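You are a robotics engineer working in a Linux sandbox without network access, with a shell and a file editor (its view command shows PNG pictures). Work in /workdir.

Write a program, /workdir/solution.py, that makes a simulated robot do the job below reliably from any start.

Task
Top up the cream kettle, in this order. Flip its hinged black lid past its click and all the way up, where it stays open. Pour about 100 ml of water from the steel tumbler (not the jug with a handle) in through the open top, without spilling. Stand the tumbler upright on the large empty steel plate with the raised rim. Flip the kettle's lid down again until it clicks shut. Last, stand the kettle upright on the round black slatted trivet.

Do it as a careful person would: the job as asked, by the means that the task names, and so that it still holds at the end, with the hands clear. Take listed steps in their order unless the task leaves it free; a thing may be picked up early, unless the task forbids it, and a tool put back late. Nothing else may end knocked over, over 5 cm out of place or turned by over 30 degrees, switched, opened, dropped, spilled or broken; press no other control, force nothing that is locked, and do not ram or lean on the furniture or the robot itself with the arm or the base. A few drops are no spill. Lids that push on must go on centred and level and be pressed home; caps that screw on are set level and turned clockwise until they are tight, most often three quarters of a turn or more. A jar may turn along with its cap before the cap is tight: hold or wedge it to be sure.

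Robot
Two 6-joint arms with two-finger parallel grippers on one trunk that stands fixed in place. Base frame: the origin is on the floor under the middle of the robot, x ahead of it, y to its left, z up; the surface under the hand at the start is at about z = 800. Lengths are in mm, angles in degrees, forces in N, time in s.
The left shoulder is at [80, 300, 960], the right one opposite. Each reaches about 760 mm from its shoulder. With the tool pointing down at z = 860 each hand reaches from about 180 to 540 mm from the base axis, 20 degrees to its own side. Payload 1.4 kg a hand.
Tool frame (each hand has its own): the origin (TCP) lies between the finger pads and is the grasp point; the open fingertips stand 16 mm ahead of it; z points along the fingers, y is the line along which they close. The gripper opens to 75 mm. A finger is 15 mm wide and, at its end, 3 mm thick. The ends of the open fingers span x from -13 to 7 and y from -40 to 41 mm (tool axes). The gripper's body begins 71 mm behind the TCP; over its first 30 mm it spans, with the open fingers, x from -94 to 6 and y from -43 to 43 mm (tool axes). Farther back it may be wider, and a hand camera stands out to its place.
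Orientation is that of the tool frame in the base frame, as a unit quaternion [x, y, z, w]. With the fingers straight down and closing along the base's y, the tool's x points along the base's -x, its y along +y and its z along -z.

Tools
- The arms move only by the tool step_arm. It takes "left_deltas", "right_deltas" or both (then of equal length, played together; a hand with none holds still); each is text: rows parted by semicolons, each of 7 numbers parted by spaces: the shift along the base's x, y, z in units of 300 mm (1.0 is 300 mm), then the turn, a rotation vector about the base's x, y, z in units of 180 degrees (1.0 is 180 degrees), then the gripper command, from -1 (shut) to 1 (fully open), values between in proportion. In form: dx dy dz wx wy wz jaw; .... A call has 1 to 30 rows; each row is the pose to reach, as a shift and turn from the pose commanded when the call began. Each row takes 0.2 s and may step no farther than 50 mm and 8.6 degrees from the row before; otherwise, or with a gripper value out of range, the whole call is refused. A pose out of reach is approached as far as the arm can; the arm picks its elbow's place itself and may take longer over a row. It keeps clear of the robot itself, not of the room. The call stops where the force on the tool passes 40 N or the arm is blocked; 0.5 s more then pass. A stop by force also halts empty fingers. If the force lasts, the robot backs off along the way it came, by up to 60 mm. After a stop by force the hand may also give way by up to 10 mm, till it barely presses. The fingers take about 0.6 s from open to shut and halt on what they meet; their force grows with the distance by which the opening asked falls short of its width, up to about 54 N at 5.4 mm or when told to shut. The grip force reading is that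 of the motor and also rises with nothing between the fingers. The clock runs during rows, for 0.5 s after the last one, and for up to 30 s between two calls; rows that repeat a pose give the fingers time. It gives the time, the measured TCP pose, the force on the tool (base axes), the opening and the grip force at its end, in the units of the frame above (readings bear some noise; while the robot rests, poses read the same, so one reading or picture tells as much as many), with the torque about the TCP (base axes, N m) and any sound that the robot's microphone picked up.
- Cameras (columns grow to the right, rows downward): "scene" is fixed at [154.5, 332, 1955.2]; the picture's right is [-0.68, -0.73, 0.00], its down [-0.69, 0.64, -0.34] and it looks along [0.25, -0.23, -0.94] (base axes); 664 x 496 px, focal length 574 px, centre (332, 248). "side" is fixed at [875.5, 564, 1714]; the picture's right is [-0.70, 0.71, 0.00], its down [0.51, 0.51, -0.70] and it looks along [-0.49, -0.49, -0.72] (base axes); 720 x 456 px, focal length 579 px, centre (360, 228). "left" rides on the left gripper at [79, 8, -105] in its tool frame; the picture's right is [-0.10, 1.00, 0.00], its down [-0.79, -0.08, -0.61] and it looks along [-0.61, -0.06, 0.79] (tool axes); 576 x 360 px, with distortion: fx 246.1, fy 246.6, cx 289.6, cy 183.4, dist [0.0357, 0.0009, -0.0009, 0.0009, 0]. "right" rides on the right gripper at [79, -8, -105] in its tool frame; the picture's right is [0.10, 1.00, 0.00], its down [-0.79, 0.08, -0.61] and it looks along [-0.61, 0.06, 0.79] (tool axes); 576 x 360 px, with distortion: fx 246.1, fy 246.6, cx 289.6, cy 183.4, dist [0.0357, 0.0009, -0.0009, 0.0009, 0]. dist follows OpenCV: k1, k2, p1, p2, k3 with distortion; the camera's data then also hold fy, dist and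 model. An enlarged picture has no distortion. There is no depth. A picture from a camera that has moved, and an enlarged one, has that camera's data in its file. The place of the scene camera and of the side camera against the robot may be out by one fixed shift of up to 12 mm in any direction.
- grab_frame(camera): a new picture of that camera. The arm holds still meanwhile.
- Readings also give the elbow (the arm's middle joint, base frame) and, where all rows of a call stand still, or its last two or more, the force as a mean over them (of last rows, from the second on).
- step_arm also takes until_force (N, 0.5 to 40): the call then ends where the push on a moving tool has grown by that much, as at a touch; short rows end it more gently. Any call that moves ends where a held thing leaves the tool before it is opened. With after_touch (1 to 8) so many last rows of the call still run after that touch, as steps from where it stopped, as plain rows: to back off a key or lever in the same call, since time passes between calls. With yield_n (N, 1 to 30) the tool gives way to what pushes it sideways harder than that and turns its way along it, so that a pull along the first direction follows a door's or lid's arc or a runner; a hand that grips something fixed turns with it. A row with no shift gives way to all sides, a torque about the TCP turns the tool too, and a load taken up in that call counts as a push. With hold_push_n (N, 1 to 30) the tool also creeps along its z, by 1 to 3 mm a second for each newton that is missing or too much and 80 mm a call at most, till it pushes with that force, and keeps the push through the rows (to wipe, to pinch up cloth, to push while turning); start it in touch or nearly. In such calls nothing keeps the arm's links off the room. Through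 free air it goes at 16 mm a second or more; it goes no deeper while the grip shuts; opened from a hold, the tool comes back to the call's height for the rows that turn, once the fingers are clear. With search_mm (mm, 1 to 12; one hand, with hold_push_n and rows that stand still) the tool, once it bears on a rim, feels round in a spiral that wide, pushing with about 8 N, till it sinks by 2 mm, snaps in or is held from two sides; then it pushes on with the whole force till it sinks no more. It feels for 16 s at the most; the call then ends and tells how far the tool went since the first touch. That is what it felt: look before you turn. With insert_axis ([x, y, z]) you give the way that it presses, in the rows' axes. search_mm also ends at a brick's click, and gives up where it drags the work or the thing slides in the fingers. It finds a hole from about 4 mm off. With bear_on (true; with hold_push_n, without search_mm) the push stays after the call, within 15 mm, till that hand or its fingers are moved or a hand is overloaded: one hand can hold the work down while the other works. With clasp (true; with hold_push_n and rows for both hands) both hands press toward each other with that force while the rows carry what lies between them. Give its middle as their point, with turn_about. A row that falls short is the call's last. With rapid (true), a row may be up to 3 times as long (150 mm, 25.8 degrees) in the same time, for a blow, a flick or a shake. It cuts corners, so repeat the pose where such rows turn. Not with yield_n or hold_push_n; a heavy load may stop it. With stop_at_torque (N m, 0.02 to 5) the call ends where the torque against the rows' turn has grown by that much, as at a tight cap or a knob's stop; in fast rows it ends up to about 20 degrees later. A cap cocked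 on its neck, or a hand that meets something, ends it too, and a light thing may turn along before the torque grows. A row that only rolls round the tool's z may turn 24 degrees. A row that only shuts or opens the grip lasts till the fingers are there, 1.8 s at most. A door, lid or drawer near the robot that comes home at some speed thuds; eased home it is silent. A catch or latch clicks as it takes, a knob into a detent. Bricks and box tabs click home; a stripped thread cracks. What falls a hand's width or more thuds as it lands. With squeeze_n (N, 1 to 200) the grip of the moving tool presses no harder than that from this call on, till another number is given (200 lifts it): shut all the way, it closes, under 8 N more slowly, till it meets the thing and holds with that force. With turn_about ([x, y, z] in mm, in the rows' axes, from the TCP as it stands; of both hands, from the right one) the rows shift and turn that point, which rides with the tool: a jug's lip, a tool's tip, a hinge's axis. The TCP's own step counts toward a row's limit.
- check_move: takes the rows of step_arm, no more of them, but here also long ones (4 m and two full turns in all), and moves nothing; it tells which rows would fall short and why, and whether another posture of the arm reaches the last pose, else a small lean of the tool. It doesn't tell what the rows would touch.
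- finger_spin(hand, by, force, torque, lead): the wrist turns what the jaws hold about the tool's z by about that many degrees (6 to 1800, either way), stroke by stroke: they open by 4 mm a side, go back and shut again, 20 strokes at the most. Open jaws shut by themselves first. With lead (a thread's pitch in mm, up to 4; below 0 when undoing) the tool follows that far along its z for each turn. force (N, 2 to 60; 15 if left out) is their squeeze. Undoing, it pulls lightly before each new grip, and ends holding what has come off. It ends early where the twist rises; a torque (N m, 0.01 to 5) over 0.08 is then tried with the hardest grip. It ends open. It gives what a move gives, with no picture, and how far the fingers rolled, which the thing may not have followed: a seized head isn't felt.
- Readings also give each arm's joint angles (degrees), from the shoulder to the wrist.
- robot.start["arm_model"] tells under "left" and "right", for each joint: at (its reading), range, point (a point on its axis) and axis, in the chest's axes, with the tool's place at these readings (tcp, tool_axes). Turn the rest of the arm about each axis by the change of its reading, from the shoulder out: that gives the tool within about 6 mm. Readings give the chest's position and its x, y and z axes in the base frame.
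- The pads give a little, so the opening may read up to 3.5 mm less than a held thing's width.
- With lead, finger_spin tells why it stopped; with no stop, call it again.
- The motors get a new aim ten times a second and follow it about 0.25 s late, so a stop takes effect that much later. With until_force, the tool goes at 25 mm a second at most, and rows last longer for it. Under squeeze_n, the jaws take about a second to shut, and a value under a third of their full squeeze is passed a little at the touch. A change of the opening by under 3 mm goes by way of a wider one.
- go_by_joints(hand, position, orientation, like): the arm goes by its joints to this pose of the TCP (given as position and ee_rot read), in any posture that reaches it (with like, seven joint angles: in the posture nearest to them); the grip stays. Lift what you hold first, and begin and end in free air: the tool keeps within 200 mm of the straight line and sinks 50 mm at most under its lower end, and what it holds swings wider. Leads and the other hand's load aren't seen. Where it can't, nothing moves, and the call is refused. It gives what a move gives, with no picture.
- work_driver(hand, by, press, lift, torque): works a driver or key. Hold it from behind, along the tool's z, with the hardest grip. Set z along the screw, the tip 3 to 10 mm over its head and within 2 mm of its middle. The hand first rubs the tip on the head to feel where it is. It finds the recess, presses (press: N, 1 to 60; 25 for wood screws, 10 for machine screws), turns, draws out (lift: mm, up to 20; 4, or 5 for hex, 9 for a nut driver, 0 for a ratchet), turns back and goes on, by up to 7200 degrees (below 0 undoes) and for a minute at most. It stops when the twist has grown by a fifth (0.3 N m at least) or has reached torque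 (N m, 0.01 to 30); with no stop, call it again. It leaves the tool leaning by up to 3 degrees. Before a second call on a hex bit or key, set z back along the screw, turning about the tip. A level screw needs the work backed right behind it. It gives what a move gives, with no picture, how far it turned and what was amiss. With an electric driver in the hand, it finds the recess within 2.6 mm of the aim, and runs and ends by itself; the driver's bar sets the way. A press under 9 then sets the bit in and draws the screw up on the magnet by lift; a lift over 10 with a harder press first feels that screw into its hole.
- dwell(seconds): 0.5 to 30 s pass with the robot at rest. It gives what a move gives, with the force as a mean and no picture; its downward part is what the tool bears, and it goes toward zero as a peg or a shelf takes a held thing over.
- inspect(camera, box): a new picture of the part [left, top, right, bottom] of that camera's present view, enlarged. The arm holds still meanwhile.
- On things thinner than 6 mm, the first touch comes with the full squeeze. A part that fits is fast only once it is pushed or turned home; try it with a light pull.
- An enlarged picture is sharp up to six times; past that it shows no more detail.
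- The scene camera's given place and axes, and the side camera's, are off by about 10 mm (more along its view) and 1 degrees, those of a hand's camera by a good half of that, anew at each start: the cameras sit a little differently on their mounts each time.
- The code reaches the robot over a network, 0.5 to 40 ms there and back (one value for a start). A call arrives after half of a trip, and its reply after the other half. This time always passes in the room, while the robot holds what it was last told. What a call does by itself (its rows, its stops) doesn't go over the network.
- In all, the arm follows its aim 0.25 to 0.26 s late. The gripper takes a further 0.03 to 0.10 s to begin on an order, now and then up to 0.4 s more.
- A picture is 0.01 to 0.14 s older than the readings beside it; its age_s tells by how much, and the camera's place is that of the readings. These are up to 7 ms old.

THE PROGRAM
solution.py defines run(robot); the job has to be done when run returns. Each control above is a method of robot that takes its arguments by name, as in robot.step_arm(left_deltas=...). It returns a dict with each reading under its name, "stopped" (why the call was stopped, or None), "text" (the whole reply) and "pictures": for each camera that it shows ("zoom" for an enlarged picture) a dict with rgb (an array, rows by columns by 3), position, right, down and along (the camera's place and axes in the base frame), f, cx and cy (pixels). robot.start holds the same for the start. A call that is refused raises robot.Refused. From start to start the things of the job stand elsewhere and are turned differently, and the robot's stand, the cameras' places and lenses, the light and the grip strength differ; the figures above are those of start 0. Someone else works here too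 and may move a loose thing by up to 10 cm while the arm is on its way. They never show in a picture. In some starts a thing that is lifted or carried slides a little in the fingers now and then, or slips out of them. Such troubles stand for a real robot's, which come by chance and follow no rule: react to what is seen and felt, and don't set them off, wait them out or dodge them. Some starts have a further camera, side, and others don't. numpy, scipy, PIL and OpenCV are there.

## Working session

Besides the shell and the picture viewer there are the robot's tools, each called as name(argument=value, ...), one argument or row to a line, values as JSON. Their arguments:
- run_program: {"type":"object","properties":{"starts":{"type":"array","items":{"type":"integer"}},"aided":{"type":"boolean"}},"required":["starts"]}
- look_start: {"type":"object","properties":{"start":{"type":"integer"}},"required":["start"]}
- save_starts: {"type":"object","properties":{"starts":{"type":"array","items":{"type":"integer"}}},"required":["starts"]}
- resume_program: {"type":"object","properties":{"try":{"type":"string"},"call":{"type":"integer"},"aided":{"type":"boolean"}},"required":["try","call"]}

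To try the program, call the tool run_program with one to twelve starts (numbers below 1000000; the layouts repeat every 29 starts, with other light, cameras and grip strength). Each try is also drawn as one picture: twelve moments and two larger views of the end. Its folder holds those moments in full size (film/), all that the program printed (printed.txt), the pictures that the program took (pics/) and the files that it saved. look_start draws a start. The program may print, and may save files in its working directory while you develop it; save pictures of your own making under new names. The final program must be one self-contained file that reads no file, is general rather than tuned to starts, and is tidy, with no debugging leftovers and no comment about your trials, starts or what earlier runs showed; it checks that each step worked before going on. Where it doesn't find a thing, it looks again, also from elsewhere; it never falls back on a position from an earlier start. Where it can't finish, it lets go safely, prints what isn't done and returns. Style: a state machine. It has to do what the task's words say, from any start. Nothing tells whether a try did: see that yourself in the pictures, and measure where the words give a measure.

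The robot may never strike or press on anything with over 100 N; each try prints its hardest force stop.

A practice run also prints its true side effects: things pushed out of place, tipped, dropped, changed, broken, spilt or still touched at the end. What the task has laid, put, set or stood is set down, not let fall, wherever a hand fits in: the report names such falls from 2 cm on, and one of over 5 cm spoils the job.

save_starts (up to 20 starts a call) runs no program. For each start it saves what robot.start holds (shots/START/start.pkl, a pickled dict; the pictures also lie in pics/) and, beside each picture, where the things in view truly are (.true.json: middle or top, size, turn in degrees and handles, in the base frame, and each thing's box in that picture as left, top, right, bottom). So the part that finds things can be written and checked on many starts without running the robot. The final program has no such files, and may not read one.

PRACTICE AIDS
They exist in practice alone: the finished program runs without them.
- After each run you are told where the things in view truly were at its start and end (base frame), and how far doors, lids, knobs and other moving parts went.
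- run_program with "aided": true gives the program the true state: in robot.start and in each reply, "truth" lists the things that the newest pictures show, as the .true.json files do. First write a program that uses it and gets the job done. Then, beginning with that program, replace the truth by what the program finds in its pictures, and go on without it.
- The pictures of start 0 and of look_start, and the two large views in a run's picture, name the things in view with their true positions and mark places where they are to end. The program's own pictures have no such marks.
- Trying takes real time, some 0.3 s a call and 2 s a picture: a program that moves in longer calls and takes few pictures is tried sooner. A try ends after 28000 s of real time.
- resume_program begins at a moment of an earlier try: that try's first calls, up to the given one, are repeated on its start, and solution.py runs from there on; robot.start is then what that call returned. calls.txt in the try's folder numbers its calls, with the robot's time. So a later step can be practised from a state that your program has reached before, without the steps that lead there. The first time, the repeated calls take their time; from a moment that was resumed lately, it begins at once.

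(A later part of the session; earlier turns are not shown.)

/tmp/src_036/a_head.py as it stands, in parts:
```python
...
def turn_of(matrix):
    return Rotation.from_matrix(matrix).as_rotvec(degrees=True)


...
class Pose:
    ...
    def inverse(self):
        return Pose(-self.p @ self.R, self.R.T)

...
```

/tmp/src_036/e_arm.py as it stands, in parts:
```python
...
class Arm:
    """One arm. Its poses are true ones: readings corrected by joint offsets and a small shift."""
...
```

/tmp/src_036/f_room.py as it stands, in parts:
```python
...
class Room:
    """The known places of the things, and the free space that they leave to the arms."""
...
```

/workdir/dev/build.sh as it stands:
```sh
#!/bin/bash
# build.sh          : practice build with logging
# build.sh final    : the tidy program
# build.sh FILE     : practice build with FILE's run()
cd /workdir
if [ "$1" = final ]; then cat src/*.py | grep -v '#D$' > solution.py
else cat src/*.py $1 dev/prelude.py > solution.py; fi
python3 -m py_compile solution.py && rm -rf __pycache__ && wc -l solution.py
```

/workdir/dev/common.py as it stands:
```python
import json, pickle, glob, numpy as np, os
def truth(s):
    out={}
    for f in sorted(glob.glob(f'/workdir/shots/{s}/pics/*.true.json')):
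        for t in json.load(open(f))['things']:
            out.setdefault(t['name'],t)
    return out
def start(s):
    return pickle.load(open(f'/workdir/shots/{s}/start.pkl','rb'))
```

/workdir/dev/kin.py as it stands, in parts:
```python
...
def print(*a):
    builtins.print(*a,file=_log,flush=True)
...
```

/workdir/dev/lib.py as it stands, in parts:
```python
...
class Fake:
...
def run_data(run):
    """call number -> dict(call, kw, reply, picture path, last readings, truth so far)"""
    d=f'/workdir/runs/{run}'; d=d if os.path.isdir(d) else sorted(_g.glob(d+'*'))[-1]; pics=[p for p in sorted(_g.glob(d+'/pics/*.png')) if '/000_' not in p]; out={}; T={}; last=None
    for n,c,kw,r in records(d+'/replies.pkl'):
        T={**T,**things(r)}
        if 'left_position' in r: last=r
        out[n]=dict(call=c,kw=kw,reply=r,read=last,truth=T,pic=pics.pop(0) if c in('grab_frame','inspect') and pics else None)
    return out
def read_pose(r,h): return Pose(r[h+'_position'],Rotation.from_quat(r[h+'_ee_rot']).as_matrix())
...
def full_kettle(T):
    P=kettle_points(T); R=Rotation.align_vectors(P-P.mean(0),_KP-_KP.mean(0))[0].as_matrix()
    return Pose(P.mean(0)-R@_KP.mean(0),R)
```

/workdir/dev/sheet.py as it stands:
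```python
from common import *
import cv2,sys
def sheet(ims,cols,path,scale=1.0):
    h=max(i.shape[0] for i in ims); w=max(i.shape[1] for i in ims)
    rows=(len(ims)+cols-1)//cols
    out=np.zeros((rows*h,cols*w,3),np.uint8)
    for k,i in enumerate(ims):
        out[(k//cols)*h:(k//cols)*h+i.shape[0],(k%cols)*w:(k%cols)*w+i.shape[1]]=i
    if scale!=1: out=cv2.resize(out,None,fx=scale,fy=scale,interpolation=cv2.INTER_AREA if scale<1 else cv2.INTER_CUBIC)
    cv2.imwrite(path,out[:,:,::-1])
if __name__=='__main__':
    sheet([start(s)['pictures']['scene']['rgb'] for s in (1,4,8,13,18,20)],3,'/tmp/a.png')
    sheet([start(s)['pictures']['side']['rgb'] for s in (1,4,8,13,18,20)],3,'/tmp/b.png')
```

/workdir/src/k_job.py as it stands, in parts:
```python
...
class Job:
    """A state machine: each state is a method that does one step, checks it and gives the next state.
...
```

run_program(
  starts=[80,27],
  aided=true,
)

```text
start 80: the program ran to its end; ended at 164 s after 86 calls; force stops 0; side effects: none; picture: runs/040_start80/film.png
truly, at the start (base frame, mm): kettle lid middle [571.0, 17.0, 999.0], turned to -0.0 degrees (shut 0.0, open 82.0); steel tumbler middle [495.0, 219.0, 848.0], turned -126.0 degrees; kettle middle [570.0, -11.0, 898.0], turned -90.0 degrees; rimmed steel plate middle [498.0, 439.0, 811.0], turned 28.0 degrees; trivet middle [530.0, -210.0, 809.0], turned -90.0 degrees; kettle switch middle [473.0, -35.0, 822.0], turned to -0.0 degrees (shut 0.0, open 14.0); kitchen scale tare button middle [679.0, -270.0, 819.0], slid to -0.0 (shut 0.0, open 2.0); spoon middle [682.0, 345.0, 809.0], turned -88.0 degrees; school tiffin box lid middle [735.0, 175.0, 852.0], turned -90.0 degrees; school tiffin box middle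 [735.0, 175.0, 828.0], turned -90.0 degrees; kitchen scale middle [765.0, -215.0, 809.0], turned -90.0 degrees; noodle saucepan middle [749.0, 432.0, 846.0], turned -87.0 degrees; fork middle [798.0, 315.0, 811.0], turned -90.0 degrees
truly, at the end (base frame, mm): kettle lid middle [527.0, -207.0, 1017.0], turned to -0.0 degrees (shut 0.0, open 82.0); steel tumbler middle [495.0, 219.0, 848.0], turned -126.0 degrees; kettle middle [538.0, -233.0, 916.0], turned -67.0 degrees; rimmed steel plate middle [498.0, 439.0, 811.0], turned 28.0 degrees; trivet middle [530.0, -210.0, 809.0], turned -90.0 degrees; kettle switch middle [458.0, -293.0, 840.0], turned to 0.0 degrees (shut 0.0, open 14.0)
truly, parts that move: kettle lid turns from 0 (shut) to 82 (open) degrees: -0 at the start, -0 to 0.1 on the way, -0 at the end; kettle switch turns from 0 (shut) to 14 (open) degrees: -0 at the start, -0 to -0 on the way, 0 at the end; kitchen scale tare button slides from 0 (shut) to 2 (open) mm: -0 at the start, -0 to -0 on the way, -0 at the end; blender speed dial turns from 0 (shut) to 120 (open) degrees: 0 at the start, 0 to 0 on the way, 0 at the end
The kettle is topped up and stands on the trivet; the tumbler stands on the plate.

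start 27: the program ran to its end; ended at 218 s after 110 calls; force stops 0; side effects: none; picture: runs/040_start27/film.png
truly, at the start (base frame, mm): kettle lid middle [531.0, -103.0, 999.0], turned to -0.0 degrees (shut 0.0, open 82.0); steel tumbler middle [516.0, 119.0, 848.0], turned 55.0 degrees; kettle middle [534.0, -75.0, 898.0], turned 84.0 degrees; rimmed steel plate middle [565.0, 338.0, 811.0], turned -87.0 degrees; trivet middle [558.0, -338.0, 809.0], turned 78.0 degrees; kettle switch middle [633.0, -61.0, 822.0], turned to -0.0 degrees (shut 0.0, open 14.0); kitchen scale tare button middle [729.0, -370.0, 819.0], slid to -0.0 (shut 0.0, open 2.0); spoon middle [732.0, 245.0, 809.0], turned -88.0 degrees; noodle saucepan middle [799.0, 332.0, 846.0], turned -87.0 degrees; kitchen scale middle [815.0, -315.0, 809.0], turned -90.0 degrees
truly, at the end (base frame, mm): kettle lid middle [552.0, -333.0, 1017.0], turned to -0.0 degrees (shut 0.0, open 82.0); steel tumbler middle [516.0, 119.0, 848.0], turned 55.0 degrees; kettle middle [524.0, -338.0, 916.0], turned -169.0 degrees; rimmed steel plate middle [565.0, 338.0, 811.0], turned -87.0 degrees; trivet middle [558.0, -338.0, 809.0], turned 78.0 degrees; kettle switch middle [482.0, -248.0, 840.0], turned to 0.0 degrees (shut 0.0, open 14.0)
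truly, parts that move: kettle lid turns from 0 (shut) to 82 (open) degrees: -0 at the start, -0 to 0.2 on the way, -0 at the end; kettle switch turns from 0 (shut) to 14 (open) degrees: -0 at the start, -0 to -0 on the way, 0 at the end; kitchen scale tare button slides from 0 (shut) to 2 (open) mm: -0 at the start, -0 to -0 on the way, -0 at the end; blender speed dial turns from 0 (shut) to 120 (open) degrees: 0 at the start, 0 to 0 on the way, 0 at the end
The kettle is topped up and stands on the trivet; the tumbler stands on the plate.
```

```bash
cd /workdir && dev/kl 040
```

```text
# /workdir/runs/040_start27
[75 131s] plan carry the kettle right 93 margin 10 clear 28
[84 161s] seat [ 8.5 -14.6 1.5]
[85 161s] miss [ 34.5 -226.6 18. ] dip 0.0
[88 173s] hop kettle [ 565.9 -328. 827.3 -168.5 2.9] gap 25.5 TRUE [ 552.5 -336.2 818. -169. 2. -0. ]
[89 173s] swivel kettle [ 553.1 -336.1 821.1 -168.8 1.6] sup 0.85 TRUE [ 552.5 -336.2 818. -169. 2. -0. ]
[93 173s] miss [3.4 7.8 0. ] dip 0.0
[96 194s] hop kettle [ 559.3 -330.3 817.6 -168.5 0.8] gap 25.8 TRUE [ 553.6 -332.7 818. -169. 1. -0. ]
[97 194s] swivel kettle [ 554.1 -332.6 818.7 -169.1 1. ] sup 0.86 TRUE [ 553.6 -332.7 818. -169. 1. -0. ]
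[101 194s] miss [4.2 3.7 0. ] dip 0.0
[105 211s] let go kettle [ 557.2 -332. 818. -168.3 0. ] TRUE [ 554. -332.6 818. -169. 0. -0. ]
# /workdir/runs/040_start80
[55 98s] plan carry the kettle right 124 margin 13 clear 28
[64 124s] seat [ 6.7 -15.2 -0.4]
[65 124s] miss [ -41.8 -215.9 18. ] dip 0.0
[68 136s] hop kettle [ 527.3 -204.6 822.6 -69.3 1.8] gap 25.5 TRUE [ 533.4 -212. 818. -69. 1. -0. ]
[69 136s] swivel kettle [ 532.8 -211.2 817.8 -69.3 0.1] sup 0.95 TRUE [ 533.4 -212. 818. -69. 1. -0. ]
[71 136s] miss [-4.8 6.5 0. ] dip 0.0
[74 147s] hop kettle [ 523.8 -202.3 818.2 -68.3 1.7] gap 25.5 TRUE [ 526.3 -204.9 818. -67. 0. -0. ]
[75 147s] swivel kettle [ 525.7 -203.5 817.6 -66.8 0.6] sup 0.95 TRUE [ 526.3 -204.9 818. -67. 0. -0. ]
[77 147s] miss [ 2.5 -0.9 0. ] dip 0.0
[81 156s] let go kettle [ 525.8 -203.9 818. -66.7 0. ] TRUE [ 525.6 -204.7 818. -67. 0. -0. ]
```

```bash
cd /workdir/dev && cat > x_carry.py <<'EOF'

def run(robot):
    job = Job(robot); job.poured = job.latched = True
    bears = Room.bears
    Room.bears = lambda s, base, within=75.0: base == "plate" or bears(s, base, within)
    step = robot.step_arm; count = [0]
    def loose(**kw):
        rows = [r.split() for r in kw.get("right_deltas", "").split(";")]
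        if len(rows) > 22 and job.arms[1].load and not count[0]:
            count[0] += 1
            for r in rows[9:14]: r[6] = "%.4f" % (LOOSE / 37.5 - 1)
            kw["right_deltas"] = ";".join(" ".join(r) for r in rows)
        return step(**kw)
    robot.step_arm = loose
    job.run()
LOOSE = 31
EOF
./build.sh dev/x_carry.py
```

```text
2063 solution.py
```

run_program(
  starts=[80,27],
  aided=true,
)

```text
start 80: the program ran to its end; ended at 198 s after 105 calls; force stops 0; side effects: none; picture: runs/041_start80/film.png
truly, at the start (base frame, mm): kettle lid middle [571.0, 17.0, 999.0], turned to -0.0 degrees (shut 0.0, open 82.0); steel tumbler middle [495.0, 219.0, 848.0], turned -126.0 degrees; kettle middle [570.0, -11.0, 898.0], turned -90.0 degrees; rimmed steel plate middle [498.0, 439.0, 811.0], turned 28.0 degrees; trivet middle [530.0, -210.0, 809.0], turned -90.0 degrees; kettle switch middle [473.0, -35.0, 822.0], turned to -0.0 degrees (shut 0.0, open 14.0); kitchen scale tare button middle [679.0, -270.0, 819.0], slid to -0.0 (shut 0.0, open 2.0); spoon middle [682.0, 345.0, 809.0], turned -88.0 degrees; school tiffin box lid middle [735.0, 175.0, 852.0], turned -90.0 degrees; school tiffin box middle [735.0, 175.0, 828.0], turned -90.0 degrees; kitchen scale middle [765.0, -215.0, 809.0], turned -90.0 degrees; noodle saucepan middle [749.0, 432.0, 846.0], turned -87.0 degrees; fork middle [798.0, 315.0, 811.0], turned -90.0 degrees
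truly, at the end (base frame, mm): kettle lid middle [523.0, -204.0, 1017.0], turned to -0.0 degrees (shut 0.0, open 82.0); steel tumbler middle [495.0, 219.0, 848.0], turned -126.0 degrees; kettle middle [536.0, -229.0, 916.0], turned -61.0 degrees; rimmed steel plate middle [498.0, 439.0, 811.0], turned 28.0 degrees; trivet middle [530.0, -210.0, 809.0], turned -90.0 degrees; kettle switch middle [463.0, -297.0, 840.0], turned to 0.0 degrees (shut 0.0, open 14.0)
truly, parts that move: kettle lid turns from 0 (shut) to 82 (open) degrees: -0 at the start, -0 to 0.1 on the way, -0 at the end; kettle switch turns from 0 (shut) to 14 (open) degrees: -0 at the start, -0 to -0 on the way, 0 at the end; kitchen scale tare button slides from 0 (shut) to 2 (open) mm: -0 at the start, -0 to -0 on the way, -0 at the end; blender speed dial turns from 0 (shut) to 120 (open) degrees: 0 at the start, 0 to 0 on the way, 0 at the end
The kettle is topped up and stands on the trivet; the tumbler stands on the plate.

start 27: the program ran to its end; ended at 191 s after 104 calls; force stops 0; side effects: none; picture: runs/041_start27/film.png
truly, at the start (base frame, mm): kettle lid middle [531.0, -103.0, 999.0], turned to -0.0 degrees (shut 0.0, open 82.0); steel tumbler middle [516.0, 119.0, 848.0], turned 55.0 degrees; kettle middle [534.0, -75.0, 898.0], turned 84.0 degrees; rimmed steel plate middle [565.0, 338.0, 811.0], turned -87.0 degrees; trivet middle [558.0, -338.0, 809.0], turned 78.0 degrees; kettle switch middle [633.0, -61.0, 822.0], turned to -0.0 degrees (shut 0.0, open 14.0); kitchen scale tare button middle [729.0, -370.0, 819.0], slid to -0.0 (shut 0.0, open 2.0); spoon middle [732.0, 245.0, 809.0], turned -88.0 degrees; noodle saucepan middle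 [799.0, 332.0, 846.0], turned -87.0 degrees; kitchen scale middle [815.0, -315.0, 809.0], turned -90.0 degrees
truly, at the end (base frame, mm): kettle lid middle [561.0, -333.0, 1017.0], turned to -0.0 degrees (shut 0.0, open 82.0); steel tumbler middle [516.0, 119.0, 848.0], turned 55.0 degrees; kettle middle [534.0, -340.0, 916.0], turned -164.0 degrees; rimmed steel plate middle [565.0, 338.0, 811.0], turned -87.0 degrees; trivet middle [558.0, -338.0, 809.0], turned 78.0 degrees; kettle switch middle [484.0, -253.0, 840.0], turned to 0.0 degrees (shut 0.0, open 14.0)
truly, parts that move: kettle lid turns from 0 (shut) to 82 (open) degrees: -0 at the start, -0 to 0.4 on the way, -0 at the end; kettle switch turns from 0 (shut) to 14 (open) degrees: -0 at the start, -0 to -0 on the way, 0 at the end; kitchen scale tare button slides from 0 (shut) to 2 (open) mm: -0 at the start, -0 to -0 on the way, -0 at the end; blender speed dial turns from 0 (shut) to 120 (open) degrees: 0 at the start, 0 to 0 on the way, 0 at the end
The kettle is topped up and stands on the trivet; the tumbler stands on the plate.
```

```bash
cd /workdir && dev/kl 041
```

```text
# /workdir/runs/041_start27
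[74 131s] plan carry the kettle right 84 margin 11 clear 20
[83 156s] seat [-0.5 -1.2 1.4]
[84 156s] miss [ 35.8 -231.6 18. ] dip 0.0
[87 167s] hop kettle [ 578.7 -326.9 849.1 -167.8 7.7] gap 29.0 TRUE [ 545.1 -335.5 816. -169. 7. -0. ]
[88 167s] swivel kettle [ 545.8 -334.9 827.7 -168.7 7.3] sup 0.86 TRUE [ 545.1 -335.5 816. -169. 7. -0. ]
[89 167s] miss [16.2 6.8 -0.7] dip 7.22
[92 176s] hop kettle [ 561.6 -328.9 827.6 -166.8 5.9] gap 28.8 TRUE [ 559.4 -329.4 817. -167. 6. -0. ]
[93 176s] swivel kettle [ 560.1 -328.2 830.2 -166.8 6.4] sup 0.87 TRUE [ 559.4 -329.4 817. -167. 6. -0. ]
[94 176s] miss [ 1.8 0.2 -4.2] dip 6.36
[95 179s] righted kettle [ 559.6 -328.3 818. -166.8 0. ] TRUE [ 560.1 -329.4 817. -167. 2. -0. ]
[99 185s] let go kettle [ 559.6 -328.3 818. -166.8 0. ] TRUE [ 563.7 -331.6 818. -164. 0. -0. ]
# /workdir/runs/041_start80
[74 132s] plan carry the kettle right 102 margin 14 clear 20
[84 159s] seat [-2.2 -0.7 -0. ]
[85 159s] miss [ -35.1 -214.2 18. ] dip 0.0
[88 171s] hop kettle [ 538.8 -205.9 840.5 -63.7 2. ] gap 27.7 TRUE [ 542.4 -233.2 817. -65. 9. -0. ]
[89 171s] swivel kettle [ 542.9 -233.4 827. -64.6 8.9] sup 0.95 TRUE [ 542.4 -233.2 817. -65. 9. -0. ]
[90 171s] miss [-15.5 29.1 2.1] dip 8.85
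[93 180s] hop kettle [ 520.8 -202.6 826. -62.3 7.2] gap 27.4 TRUE [ 519.6 -202.5 815. -62. 8. -0. ]
[94 180s] swivel kettle [ 519.9 -201.5 827.2 -61.5 7.3] sup 0.95 TRUE [ 519.6 -202.5 815. -62. 8. -0. ]
[95 180s] miss [ 7.7 -3. -0.1] dip 7.2
[96 184s] righted kettle [ 520. -202.1 818. -61.7 0. ] TRUE [ 520.6 -202.3 818. -61. 1. -0. ]
[100 190s] let go kettle [ 520. -202.1 818. -61.7 0. ] TRUE [ 521. -202.3 818. -61. 0. -0. ]
```

```bash
cd /workdir/dev && ./build.sh
```

```text
2047 solution.py
```

run_program(
  starts=[88,92,97,107,114,95,110,89],
  aided=true,
)

```text
start 88: the program ran to its end; ended at 510 s after 237 calls; force stops 0; side effects: none; picture: runs/042_start88/film.png
truly, at the start (base frame, mm): kettle lid middle [621.0, -83.0, 999.0], turned to -0.0 degrees (shut 0.0, open 82.0); steel tumbler middle [572.0, 65.0, 848.0], turned 28.0 degrees; kettle middle [620.0, -111.0, 898.0], turned -90.0 degrees; rimmed steel plate middle [543.0, 335.0, 811.0], turned 174.0 degrees; trivet middle [580.0, -310.0, 809.0], turned -90.0 degrees; kettle switch middle [523.0, -135.0, 822.0], turned to -0.0 degrees (shut 0.0, open 14.0); kitchen scale tare button middle [729.0, -370.0, 819.0], slid to -0.0 (shut 0.0, open 2.0); spoon middle [732.0, 245.0, 809.0], turned -88.0 degrees; noodle saucepan middle [799.0, 332.0, 846.0], turned -87.0 degrees; kitchen scale middle [815.0, -315.0, 809.0], turned -90.0 degrees; school tiffin box lid middle [785.0, 75.0, 852.0], turned -90.0 degrees
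truly, at the end (base frame, mm): kettle lid middle [581.0, -310.0, 1017.0], turned to -0.0 degrees (shut 0.0, open 82.0); steel tumbler middle [542.0, 332.0, 852.0], turned 49.0 degrees; kettle middle [554.0, -318.0, 916.0], turned -161.0 degrees; rimmed steel plate middle [543.0, 335.0, 811.0], turned 174.0 degrees; trivet middle [580.0, -310.0, 809.0], turned -90.0 degrees; kettle switch middle [500.0, -235.0, 840.0], turned to 0.0 degrees (shut 0.0, open 14.0)
truly, parts that move: kettle lid turns from 0 (shut) to 82 (open) degrees: -0 at the start, -0 to 82 on the way, -0 at the end; kettle switch turns from 0 (shut) to 14 (open) degrees: -0 at the start, -0 to -0 on the way, 0 at the end; kitchen scale tare button slides from 0 (shut) to 2 (open) mm: -0 at the start, -0 to -0 on the way, -0 at the end; blender speed dial turns from 0 (shut) to 120 (open) degrees: 0 at the start, 0 to 0 on the way, 0 at the end; left grocery cupboard door turns from 0 (shut) to 108 (open) degrees: 0 at the start, 0 to 0 on the way, 0 at the end
The kettle is topped up and stands on the trivet; the tumbler stands on the plate.

start 92: the program ran to its end; ended at 479 s after 219 calls; force stops 0; side effects: none; picture: runs/042_start92/film.png
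truly, at the start (base frame, mm): kettle lid middle [549.0, -128.0, 999.0], turned to -0.0 degrees (shut 0.0, open 82.0); steel tumbler middle [496.0, 65.0, 848.0], turned -20.0 degrees; kettle middle [521.0, -124.0, 898.0], turned 172.0 degrees; rimmed steel plate middle [499.0, 311.0, 811.0], turned 7.0 degrees; trivet middle [487.0, -334.0, 809.0], turned 89.0 degrees; kitchen scale tare button middle [679.0, -370.0, 819.0], slid to -0.0 (shut 0.0, open 2.0); kettle switch middle [510.0, -25.0, 822.0], turned to -0.0 degrees (shut 0.0, open 14.0); spoon middle [682.0, 245.0, 809.0], turned -88.0 degrees; noodle saucepan middle [749.0, 332.0, 846.0], turned -87.0 degrees; kitchen scale middle [765.0, -315.0, 809.0], turned -90.0 degrees; school tiffin box lid middle [735.0, 75.0, 852.0], turned -90.0 degrees; school tiffin box middle [735.0, 75.0, 828.0], turned -90.0 degrees; fork middle [798.0, 215.0, 811.0], turned -90.0 degrees; checked dish cloth middle [764.0, -107.0, 802.0], its own corners [[660.0, -5.0, 804.0], [662.0, -211.0, 801.0], [869.0, -207.0, 801.0], [865.0, -5.0, 801.0]], 100% lying open
truly, at the end (base frame, mm): kettle lid middle [507.0, -327.0, 1017.0], turned to -0.0 degrees (shut 0.0, open 82.0); steel tumbler middle [497.0, 309.0, 852.0], turned 9.0 degrees; kettle middle [481.0, -337.0, 916.0], turned -157.0 degrees; rimmed steel plate middle [499.0, 311.0, 811.0], turned 6.0 degrees; trivet middle [487.0, -334.0, 809.0], turned 89.0 degrees; kettle switch middle [421.0, -258.0, 840.0], turned to 0.0 degrees (shut 0.0, open 14.0)
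truly, parts that move: kettle lid turns from 0 (shut) to 82 (open) degrees: -0 at the start, -0 to 82 on the way, -0 at the end; kitchen scale tare button slides from 0 (shut) to 2 (open) mm: -0 at the start, -0 to -0 on the way, -0 at the end; kettle switch turns from 0 (shut) to 14 (open) degrees: -0 at the start, -0 to -0 on the way, 0 at the end; blender speed dial turns from 0 (shut) to 120 (open) degrees: 0 at the start, 0 to 0 on the way, 0 at the end
The kettle is topped up and stands on the trivet; the tumbler stands on the plate.

start 97: the program ran to its end; ended at 556 s after 257 calls; force stops 0; side effects: none; picture: runs/042_start97/film.png
truly, at the start (base frame, mm): kettle lid middle [621.0, -33.0, 999.0], turned to -0.0 degrees (shut 0.0, open 82.0); steel tumbler middle [495.0, 165.0, 848.0], turned -67.0 degrees; kettle middle [620.0, -61.0, 898.0], turned -90.0 degrees; rimmed steel plate middle [569.0, 346.0, 811.0], turned -93.0 degrees; trivet middle [541.0, -294.0, 809.0], turned -95.0 degrees; kettle switch middle [523.0, -85.0, 822.0], turned to -0.0 degrees (shut 0.0, open 14.0); kitchen scale tare button middle [729.0, -320.0, 819.0], slid to -0.0 (shut 0.0, open 2.0); spoon middle [732.0, 295.0, 809.0], turned -88.0 degrees; noodle saucepan middle [799.0, 382.0, 846.0], turned -87.0 degrees; school tiffin box lid middle [785.0, 125.0, 852.0], turned -90.0 degrees; kitchen scale middle [815.0, -265.0, 809.0], turned -90.0 degrees; school tiffin box middle [785.0, 125.0, 828.0], turned -90.0 degrees
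truly, at the end (base frame, mm): kettle lid middle [540.0, -286.0, 1017.0], turned to -0.0 degrees (shut 0.0, open 82.0); steel tumbler middle [563.0, 343.0, 852.0], turned -37.0 degrees; kettle middle [513.0, -295.0, 916.0], turned -160.0 degrees; rimmed steel plate middle [569.0, 346.0, 811.0], turned -93.0 degrees; trivet middle [541.0, -294.0, 809.0], turned -95.0 degrees; kettle switch middle [457.0, -213.0, 840.0], turned to 0.0 degrees (shut 0.0, open 14.0)
truly, parts that move: kettle lid turns from 0 (shut) to 82 (open) degrees: -0 at the start, -0 to 82 on the way, -0 at the end; kettle switch turns from 0 (shut) to 14 (open) degrees: -0 at the start, -0 to -0 on the way, 0 at the end; kitchen scale tare button slides from 0 (shut) to 2 (open) mm: -0 at the start, -0 to -0 on the way, -0 at the end; blender speed dial turns from 0 (shut) to 120 (open) degrees: 0 at the start, 0 to 0 on the way, 0 at the end; left grocery cupboard door turns from 0 (shut) to 108 (open) degrees: 0 at the start, 0 to 0 on the way, 0 at the end
The kettle is topped up and stands on the trivet; the tumbler stands on the plate.

start 107: the program ran to its end; ended at 473 s after 213 calls; force stops 0; side effects: none; picture: runs/042_start107/film.png
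truly, at the start (base frame, mm): kettle lid middle [571.0, -155.0, 999.0], turned to -0.0 degrees (shut 0.0, open 82.0); steel tumbler middle [655.0, 63.0, 848.0], turned -115.0 degrees; kettle middle [565.0, -127.0, 898.0], turned 102.0 degrees; rimmed steel plate middle [582.0, 258.0, 811.0], turned -79.0 degrees; trivet middle [630.0, -360.0, 809.0], turned -90.0 degrees; kettle switch middle [655.0, -84.0, 822.0], turned to -0.0 degrees (shut 0.0, open 14.0); kitchen scale tare button middle [779.0, -420.0, 819.0], slid to -0.0 (shut 0.0, open 2.0); spoon middle [782.0, 195.0, 809.0], turned -88.0 degrees
truly, at the end (base frame, mm): kettle lid middle [628.0, -362.0, 1017.0], turned to -0.0 degrees (shut 0.0, open 82.0); steel tumbler middle [585.0, 257.0, 852.0], turned -108.0 degrees; kettle middle [601.0, -369.0, 916.0], turned -164.0 degrees; rimmed steel plate middle [582.0, 258.0, 811.0], turned -79.0 degrees; trivet middle [630.0, -360.0, 809.0], turned -90.0 degrees; kettle switch middle [551.0, -283.0, 840.0], turned to 0.0 degrees (shut 0.0, open 14.0)
truly, parts that move: kettle lid turns from 0 (shut) to 82 (open) degrees: -0 at the start, -0 to 82 on the way, -0 at the end; kettle switch turns from 0 (shut) to 14 (open) degrees: -0 at the start, -0 to -0 on the way, 0 at the end; kitchen scale tare button slides from 0 (shut) to 2 (open) mm: -0 at the start, -0 to -0 on the way, -0 at the end; blender speed dial turns from 0 (shut) to 120 (open) degrees: 0 at the start, 0 to 0 on the way, 0 at the end
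The kettle is topped up and stands on the trivet; the tumbler stands on the plate.

start 114: the program ran to its end; ended at 534 s after 244 calls; force stops 0; side effects: none; picture: runs/042_start114/film.png
truly, at the start (base frame, mm): kettle lid middle [531.0, -103.0, 999.0], turned to -0.0 degrees (shut 0.0, open 82.0); steel tumbler middle [516.0, 119.0, 848.0], turned 55.0 degrees; kettle middle [534.0, -75.0, 898.0], turned 84.0 degrees; rimmed steel plate middle [565.0, 338.0, 811.0], turned -87.0 degrees; trivet middle [558.0, -338.0, 809.0], turned 78.0 degrees; kettle switch middle [633.0, -61.0, 822.0], turned to -0.0 degrees (shut 0.0, open 14.0); kitchen scale tare button middle [729.0, -370.0, 819.0], slid to -0.0 (shut 0.0, open 2.0); spoon middle [732.0, 245.0, 809.0], turned -88.0 degrees; noodle saucepan middle [799.0, 332.0, 846.0], turned -87.0 degrees; kitchen scale middle [815.0, -315.0, 809.0], turned -90.0 degrees; school tiffin box lid middle [785.0, 75.0, 852.0], turned -90.0 degrees
truly, at the end (base frame, mm): kettle lid middle [554.0, -333.0, 1017.0], turned to -0.0 degrees (shut 0.0, open 82.0); steel tumbler middle [563.0, 338.0, 852.0], turned 82.0 degrees; kettle middle [526.0, -340.0, 916.0], turned -165.0 degrees; rimmed steel plate middle [565.0, 338.0, 811.0], turned -87.0 degrees; trivet middle [558.0, -338.0, 809.0], turned 78.0 degrees; kettle switch middle [478.0, -253.0, 840.0], turned to 0.0 degrees (shut 0.0, open 14.0)
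truly, parts that move: kettle lid turns from 0 (shut) to 82 (open) degrees: -0 at the start, -0 to 82 on the way, -0 at the end; kettle switch turns from 0 (shut) to 14 (open) degrees: -0 at the start, -0 to -0 on the way, 0 at the end; kitchen scale tare button slides from 0 (shut) to 2 (open) mm: -0 at the start, -0 to -0 on the way, -0 at the end; blender speed dial turns from 0 (shut) to 120 (open) degrees: 0 at the start, 0 to 0 on the way, 0 at the end; left grocery cupboard door turns from 0 (shut) to 108 (open) degrees: 0 at the start, 0 to 0 on the way, 0 at the end; top drawer slides from 0 (shut) to 475 (open) mm: 0 at the start, 0 to 0 on the way, 0 at the end
The kettle is topped up and stands on the trivet; the tumbler stands on the plate.

start 95: the program ran to its end; ended at 433 s after 196 calls; force stops 0; side effects: none; picture: runs/042_start95/film.png
truly, at the start (base frame, mm): kettle lid middle [515.0, -101.0, 999.0], turned to -0.0 degrees (shut 0.0, open 82.0); steel tumbler middle [520.0, 111.0, 848.0], turned -91.0 degrees; kettle middle [524.0, -74.0, 898.0], turned 72.0 degrees; rimmed steel plate middle [467.0, 322.0, 811.0], turned 0.0 degrees; trivet middle [470.0, -345.0, 809.0], turned -5.0 degrees; kitchen scale tare button middle [679.0, -370.0, 819.0], slid to -0.0 (shut 0.0, open 2.0); spoon middle [682.0, 245.0, 809.0], turned -88.0 degrees; kettle switch middle [623.0, -80.0, 822.0], turned to -0.0 degrees (shut 0.0, open 14.0); noodle saucepan middle [749.0, 332.0, 846.0], turned -87.0 degrees; kitchen scale middle [765.0, -315.0, 809.0], turned -90.0 degrees; school tiffin box lid middle [735.0, 75.0, 852.0], turned -90.0 degrees; school tiffin box middle [735.0, 75.0, 828.0], turned -90.0 degrees;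 checked dish cloth middle [764.0, -107.0, 802.0], its own corners [[660.0, -5.0, 804.0], [662.0, -211.0, 801.0], [869.0, -207.0, 801.0], [865.0, -5.0, 801.0]], 100% lying open; fork middle [798.0, 215.0, 811.0], turned -90.0 degrees
truly, at the end (base frame, mm): kettle lid middle [473.0, -314.0, 1017.0], turned to -0.0 degrees (shut 0.0, open 82.0); steel tumbler middle [467.0, 318.0, 852.0], turned -64.0 degrees; kettle middle [476.0, -342.0, 916.0], turned -82.0 degrees; rimmed steel plate middle [467.0, 322.0, 811.0], turned 0.0 degrees; trivet middle [470.0, -345.0, 809.0], turned -5.0 degrees; kettle switch middle [384.0, -379.0, 840.0], turned to 0.0 degrees (shut 0.0, open 14.0)
truly, parts that move: kettle lid turns from 0 (shut) to 82 (open) degrees: -0 at the start, -0 to 82 on the way, -0 at the end; kitchen scale tare button slides from 0 (shut) to 2 (open) mm: -0 at the start, -0 to -0 on the way, -0 at the end; kettle switch turns from 0 (shut) to 14 (open) degrees: -0 at the start, -0 to -0 on the way, 0 at the end; blender speed dial turns from 0 (shut) to 120 (open) degrees: 0 at the start, 0 to 0 on the way, 0 at the end
The kettle is topped up and stands on the trivet; the tumbler stands on the plate.

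start 110: the program ran to its end; ended at 615 s after 231 calls; force stops 0; side effects: kettle tipped; spilled 34 ml or g; kettle lid is still touched; something was spilt; picture: runs/042_start110/film.png
truly, at the start (base frame, mm): kettle lid middle [467.0, 0.0, 999.0], turned to -0.0 degrees (shut 0.0, open 82.0); steel tumbler middle [561.0, 188.0, 848.0], turned 34.0 degrees; kettle middle [494.0, 7.0, 898.0], turned 14.0 degrees; rimmed steel plate middle [500.0, 373.0, 811.0], turned 179.0 degrees; trivet middle [519.0, -261.0, 809.0], turned 2.0 degrees; kettle switch middle [542.0, -81.0, 822.0], turned to -0.0 degrees (shut 0.0, open 14.0); kitchen scale tare button middle [679.0, -320.0, 819.0], slid to -0.0 (shut 0.0, open 2.0); spoon middle [682.0, 295.0, 809.0], turned -88.0 degrees; noodle saucepan middle [749.0, 382.0, 846.0], turned -87.0 degrees; kitchen scale middle [765.0, -265.0, 809.0], turned -90.0 degrees; school tiffin box lid middle [735.0, 125.0, 852.0], turned -90.0 degrees; school tiffin box middle [735.0, 125.0, 828.0], turned -90.0 degrees; fork middle [798.0, 265.0, 811.0], turned -90.0 degrees; checked dish cloth middle [764.0, -57.0, 802.0], its own corners [[660.0, 45.0, 804.0], [662.0, -161.0, 801.0], [869.0, -157.0, 801.0], [865.0, 45.0, 801.0]], 100% lying open
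truly, at the end (base frame, mm): kettle lid middle [182.0, -258.0, 804.0], turned to -0.0 degrees (shut 0.0, open 82.0); steel tumbler middle [500.0, 371.0, 852.0], turned 56.0 degrees; kettle middle [271.0, -272.0, 750.0], turned -117.0 degrees; rimmed steel plate middle [500.0, 373.0, 811.0], turned 179.0 degrees; trivet middle [519.0, -261.0, 809.0], turned 2.0 degrees
truly, parts that move: kettle lid turns from 0 (shut) to 82 (open) degrees: -0 at the start, -0 to 82 on the way, -0 at the end; kettle switch turns from 0 (shut) to 14 (open) degrees: -0 at the start, -0 to -0 on the way, 0 at the end; kitchen scale tare button slides from 0 (shut) to 2 (open) mm: -0 at the start, -0 to -0 on the way, -0 at the end; blender speed dial turns from 0 (shut) to 120 (open) degrees: 0 at the start, 0 to 0 on the way, 0 at the end
assess: the kettle is not found standing anywhere
assess: the kettle is not found standing anywhere
assess: the kettle is not found standing anywhere
assess: the kettle is not found standing anywhere
assess: the kettle is not found standing anywhere
assess: the kettle is not found standing anywhere
assess: the kettle is not found standing anywhere
assess: the kettle is not found standing anywhere
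assess: the kettle is not found standing anywhere
assess: the kettle is not found standing anywhere
assess: the kettle is not found standing anywhere
Not done: find the kettle

start 89: the program ran to its end; ended at 372 s after 176 calls; force stops 0; side effects: none; picture: runs/042_start89/film.png
truly, at the start (base frame, mm): kettle lid middle [468.0, -46.0, 999.0], turned to -0.0 degrees (shut 0.0, open 82.0); steel tumbler middle [394.0, 165.0, 848.0], turned -7.0 degrees; kettle middle [440.0, -51.0, 898.0], turned -169.0 degrees; rimmed steel plate middle [446.0, 374.0, 811.0], turned 106.0 degrees; trivet middle [499.0, -282.0, 809.0], turned -91.0 degrees; kitchen scale tare button middle [629.0, -320.0, 819.0], slid to -0.0 (shut 0.0, open 2.0); spoon middle [632.0, 295.0, 809.0], turned -88.0 degrees; kettle switch middle [398.0, 39.0, 822.0], turned to -0.0 degrees (shut 0.0, open 14.0); noodle saucepan middle [699.0, 382.0, 846.0], turned -87.0 degrees; kitchen scale middle [715.0, -265.0, 809.0], turned -90.0 degrees; school tiffin box lid middle [685.0, 125.0, 852.0], turned -90.0 degrees; school tiffin box middle [685.0, 125.0, 828.0], turned -90.0 degrees; fork middle [748.0, 265.0, 811.0], turned -90.0 degrees; checked dish cloth middle [714.0, -57.0, 802.0], its own corners [[610.0, 45.0, 804.0], [612.0, -161.0, 801.0], [819.0, -157.0, 801.0], [815.0, 45.0, 801.0]], 100% lying open; masala cup middle [805.0, 325.0, 811.0], turned -90.0 degrees
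truly, at the end (base frame, mm): kettle lid middle [497.0, -274.0, 1017.0], turned to -0.0 degrees (shut 0.0, open 82.0); steel tumbler middle [446.0, 373.0, 852.0], turned 16.0 degrees; kettle middle [506.0, -301.0, 916.0], turned -71.0 degrees; rimmed steel plate middle [446.0, 374.0, 811.0], turned 106.0 degrees; trivet middle [499.0, -282.0, 809.0], turned -91.0 degrees; kettle switch middle [423.0, -355.0, 840.0], turned to 0.0 degrees (shut 0.0, open 14.0)
truly, parts that move: kettle lid turns from 0 (shut) to 82 (open) degrees: -0 at the start, -0 to 82 on the way, -0 at the end; kitchen scale tare button slides from 0 (shut) to 2 (open) mm: -0 at the start, -0 to -0 on the way, -0 at the end; kettle switch turns from 0 (shut) to 14 (open) degrees: -0 at the start, -0 to -0 on the way, 0 at the end; blender speed dial turns from 0 (shut) to 120 (open) degrees: 0 at the start, 0 to 0 on the way, 0 at the end; left grocery cupboard door turns from 0 (shut) to 108 (open) degrees: 0 at the start, 0 to 0 on the way, 0 at the end
The kettle is topped up and stands on the trivet; the tumbler stands on the plate.
```

```bash
cd /workdir; awk '/===== take_kettle/{f=1} f' runs/042_start110/log.txt | sed -E 's/ +/ /g' | cut -c1-190 | head -42; dev/lg 042 TROUBLE 100 | uniq -f2 | head -40
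```

```text
[150 319s] ===== take_kettle
[150 319s] plan carry the kettle right 89 margin 15 clear 20
[151 335s] mv r [ 498.2 -120.8 980.7] e [-0.1 -2.3 3.4] [ 0.6 -0.3 -0.2] F [-3.3 -0.6 2.5] gap 75.0 w 
[152 335s] measure kettle [460.2 -10.3 800. -40.3 0. ] lid 0.0 sup 0.82 share 1.0 TRUE [461.3 -9.6 800. -40. 0. -0. ]
[153 335s] turned [73.2] 0.76 [-0.1 -0.1 0.3]
[153 335s] sight right kettle [ 0. -2. -0.9] [73.2]
[154 339s] mv r [ 498.5 -118.1 976.6] e [ 0.3 0.4 -0.7] [-0.2 0.1 0.1] F [-1.9 -0.2 1.4] gap 60.0 w 
[155 340s] mv r [512.7 -95.1 978.1] e [ 0.1 -0.5 0.2] [-0. 0.2 0. ] F [-5. -2.3 3.2] gap 60.0 w 
[156 342s] mv r [525.6 -73.5 980.1] e [0.6 0.3 1.6] [-0.1 -0.2 -0.2] F [ 0. -1.2 -0.9] gap 60.0 w 
[157 343s] mv r [533.1 -58.6 978.8] e [-0.8 0.2 -0. ] [ 0.2 -0.2 0.2] F [-3.4 -1. 2. ] gap 60.0 w 
[157 343s] at kettle [460.2 -10.2 800. -40.4 0. ] TRUE [461.3 -9.6 800. -40. 0. -0. ]
[158 345s] mv r [533.1 -58.1 979.4] e [-0.8 0.7 0.5] [0.6 0.7 0.2] F [-2.6 -1.4 2.7] gap 24.7 w 
[158 345s] gripped kettle [460.2 -10.2 800. -40.4 0. ] TRUE [461.8 -10.2 800. -40. 0. -0. ]
[159 345s] measure kettle [460.6 -10.3 800. -39.4 0. ] lid 0.0 sup 0.84 share 0.91 TRUE [461.8 -10.2 800. -40. 0. -0. ]
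[159 345s] seat [-1.2 -1.7 0.5]
[159 345s] ===== carry_kettle
[160 345s] measure trivet [ 518.8 -261.2 800. 2.3 0. ] lid 0.0 sup 0.93 share 0.34 TRUE [ 519. -261. 800. 2. 0.]
[160 345s] miss [ 56.4 -245.4 18. ] dip 0.0
[161 347s] mv r [533.1 -58.2 980. ] e [-0.8 0.6 1.1] [1.1 1.7 0.2] F [ 0.1 -0.7 1.4] gap 24.3 w 0.0
[162 349s] mv r [532.8 -58.2 981.2] e [-0.3 -0.1 1.8] [0.4 0.9 0.2] F [-1.6 -0.3 -3. ] gap 24.3 w 5.0
[163 356s] mv r [ 556.8 -339.6 1040.4] e [ 3.8 -4.9 43. ] [ 1.3 -4.7 -1.8] F [0. 0.3 4.9] gap 28.4 w 3.0
[163 356s] hop kettle [ 537.9 -255.5 860.7 -73.3 4.8] gap 28.4 TRUE [ 542.6 -302.6 816. -73. 18. -0. ]
[164 356s] swivel kettle [ 541.9 -301.9 840.9 -72.5 18.2] sup 0.95 TRUE [ 542.6 -302.6 816. -73. 18. -0. ]
[165 356s] measure trivet [ 518.8 -261.3 800. 2.1 0. ] lid 0.0 sup 0.91 share 0.3 TRUE [ 519. -261. 800. 2. 0.]
[165 356s] miss [-25.8 49.8 -0.4] dip 18.23
[166 359s] mv r [ 559.1 -344.4 1038.9] e [ 6.1 -9.8 41.5] [ 2.7 -3.6 -3.2] F [ 0.2 -0.6 0.3] gap 28.2 w 0.0
[167 361s] mv r [ 559.4 -344.4 1040.1] e [ 2.6 -4.9 -0.3] [ 1.6 0.9 -1.7] F [ 2. -0.6 -4.4] gap 28.2 w 5.0
[168 366s] mv r [ 529.7 -293.8 1039.6] e [ 0.2 -3.5 -0.5] [ 1.6 1.6 -0.6] F [ 0.4 -0.6 1.9] gap 28.1 w 3.0
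[168 366s] hop kettle [ 511.1 -249.9 841.7 -71.7 16.2] gap 28.1 TRUE [ 507.7 -255.4 814. -67. 17. -0. ]
[169 366s] swivel kettle [ 506.9 -258.4 829.3 -67.3 16.8] sup 0.97 TRUE [ 507.7 -255.4 814. -67. 17. -0. ]
[170 366s] measure trivet [ 519. -261.5 800. 2.4 0. ] lid 0.0 sup 0.76 share 0.17 TRUE [ 519. -261. 800. 2. 0.]
[170 366s] miss [9.5 5.8 9.4] dip 16.72
[171 369s] mv r [ 540.3 -317.3 1025.6] e [-5.9 36.6 18. ] [-10.4 -1.8 -0.2] F [-1.4 0.8 -1.6] gap 28.1 w 3.0 !! {'right hand out of reach, approached as far as the arm can': 'row 6 (row 6: j
[171 369s] righted kettle [ 507.5 -261.5 818. -67.8 0. ] TRUE [ 506.9 -257.2 814. -67. 11. -0. ]
[172 371s] mv r [ 536.2 -281.7 1043.5] e [-10. 72.2 36. ] [-19.9 -2.3 0.6] F [ 6.3 -2.4 -2.3] gap 28.1 w 3.0
[173 372s] mv r [ 533.4 -283.4 1020.8] e [-6.9 33.9 -4.8] [-9.4 3.9 0.3] F [-0.2 -2. -2.3] gap 60.5 w 
[174 373s] mv r [ 508.4 -294.3 1018.1] e [ 0.2 0.9 -3.4] [-0.4 -0.1 -0.2] F [ 4.2 -1. -5.9] gap 60.5 w 
[175 375s] mv r [ 468.7 -307.9 1015.9] e [-1.8 5.1 -6.6] [1.4 2.2 1.3] F [ 4.8 0.5 -7.3] gap 60.5 w 
[175 375s] let go kettle [ 507.5 -261.5 818. -67.8 0. ] TRUE [ 474.1 -226.9 818. -97. 0. -0. ]
[175 375s] ===== assess
[176 381s] mv r [ 245.8 -300.8 1116.9] e [ 0.8 -0.8 36.9] [-8.7 -0. 1.9] F [-0.5 1.3 -0.3] gap 60.2 w 
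[177 381s] lean 2.1 -0.01
## 042_start107
[181 381s] TROUBLE the kettle is not found standing anywhere
## 042_start114
```

```bash
cd /workdir && grep -h "out of reach" runs/042*/log.txt | sed -E 's/ +/ /g' | cut -c1-420; grep -c TROUBLE runs/042*/log.txt | tr '\n' ' '; dev/lg 042_start107 "^\[1(5[0-9]|6[0-9]|7[0-9]|8[0-5]) " 140 | grep -v candidate | head -40; cat > /tmp/t2.py <<'EOF'
from lib import *
D=run_data('042_start110'); a=Arm(Fake(D[0]['reply']),'right'); G0=None
for n in (160,164,169):
    K=full_kettle(D[n]['truth']); G=K.inverse()@read_pose(D[n]['read'],'right'); G0=G0 or G; print(n,G.p,turn_of(G.R@G0.R.T))
print(D[163]['reply']['text'][:100], D[163]['reply'].get('heard'))
EOF
cd dev; ./py /tmp/t2.py
```

```text
[171 369s] mv r [ 540.3 -317.3 1025.6] e [-5.9 36.6 18. ] [-10.4 -1.8 -0.2] F [-1.4 0.8 -1.6] gap 28.1 w 3.0 !! {'right hand out of reach, approached as far as the arm can': 'row 6 (row 6: joint 4 at its end (1 is at the shoulder); short by 8.0 mm and 2.0 degrees)'}
runs/042_start107/log.txt:0 runs/042_start110/log.txt:11 runs/042_start114/log.txt:0 runs/042_start88/log.txt:0 runs/042_start89/log.txt:0 runs/042_start92/log.txt:0 runs/042_start95/log.txt:0 runs/042_start97/log.txt:0 ## 042_start107
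[150 358s] turned [73.2] 0.84 [-0.6 0.7 0.1]
[150 358s] sight right kettle [ 3.7 1.1 -0.2] [74.1]
[154 366s] at kettle [ 569.4 -145.5 800. -87. 0. ] TRUE [ 569.2 -147.4 800. -87. 0. 81.4]
[155 369s] gripped kettle [ 569.4 -145.5 800. -87. 0. ] TRUE [ 569.2 -147.4 800. -87. 0. 80.8]
[157 377s] shut kettle [ 569.4 -145.5 800. -87. 0. ] click TRUE [ 569.2 -146.8 800. -87. 0. -0. ]
[161 382s] let go kettle [ 569.4 -145.5 800. -87. 0. ] TRUE [ 569.2 -146.8 800. -87. 0. -0. ]
[161 382s] ===== assess
[163 386s] measure kettle [ 569.4 -145.2 800. -87.6 0. ] lid 0.0 sup 0.86 share 1.0 TRUE [ 569.2 -146.8 800. -87. 0. -0. ]
[164 386s] measure tumbler [584.9 256.4 805. -4.8 0. ] lid 0.0 sup 0.9 share 1.0 TRUE [ 585. 257. 804. -108. 0.]
[165 386s] measure plate [581.8 258.3 800. 0.3 0. ] lid 0.0 sup 0.92 share 1.0 TRUE [582. 258. 800. -79. 0.]
[166 386s] measure trivet [ 630.3 -359.6 800. 90. 0. ] lid 0.0 sup 0.93 share 0.99 TRUE [ 630. -360. 800. -90. 0.]
[167 386s] edge [-1. -0. -0.] [-2.8 0. ]
[167 386s] edge [-0. -1. -0.] [19.2 7. ]
[167 386s] weak side [0. 0. 0.]
[167 386s] carry cost 116.93 turn -54
[167 386s] ===== turn_kettle
[167 386s] plan turn the kettle right 0 margin 36 clear 19
[169 397s] measure kettle [ 569.5 -145.1 800. -87.4 0. ] lid 0.0 sup 0.94 share 0.54 TRUE [ 569.2 -146.8 800. -87. 0. -0. ]
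[170 397s] turned [75.5] 0.81 [ 0.8 -0.2 1.7]
[170 397s] sight right kettle [-1. 0. 1.5] [75.5]
[174 404s] at kettle [ 569.4 -145.2 800. -87.6 0. ] TRUE [ 569.2 -146.8 800. -87. 0. -0. ]
[175 406s] gripped kettle [ 569.4 -145.2 800. -87.6 0. ] TRUE [ 569.2 -146.8 800. -87. 0. 0.1]
[180 414s] let go kettle [ 569.6 -143.3 800. -140.4 0. ] TRUE [ 569.3 -145.2 800. -139. 0. -0. ]
[180 414s] ===== assess
[182 418s] measure kettle [ 569.5 -143.7 800. -139.5 0. ] lid 0.0 sup 0.89 share 1.0 TRUE [ 569.3 -145.2 800. -139. 0. -0. ]
[183 418s] measure tumbler [584.9 256.4 805. -4.6 0. ] lid 0.0 sup 0.9 share 1.0 TRUE [ 585. 257. 804. -108. 0.]
[184 418s] measure plate [581.8 258.3 800. 0.7 0. ] lid 0.0 sup 0.92 share 1.0 TRUE [582. 258. 800. -79. 0.]
[185 418s] measure trivet [ 630.3 -359.6 800. 90. 0. ] lid 0.0 sup 0.93 share 1.0 TRUE [ 630. -360. 800. -90. 0.]
160 [ 84.    4.7 181.1] [0. 0. 0.]
164 [100.5  -1.8 178. ] [ 5.1 18.1 -1.4]
169 [100.7  -2.7 180. ] [ 5.3 18.8 -6.1]
time: 356.1
left_position: [248.4, 300.5, 1079.1]
left_ee_rot: [-0.023, 0.912, -0.019, 0.41]
left_fo None
```

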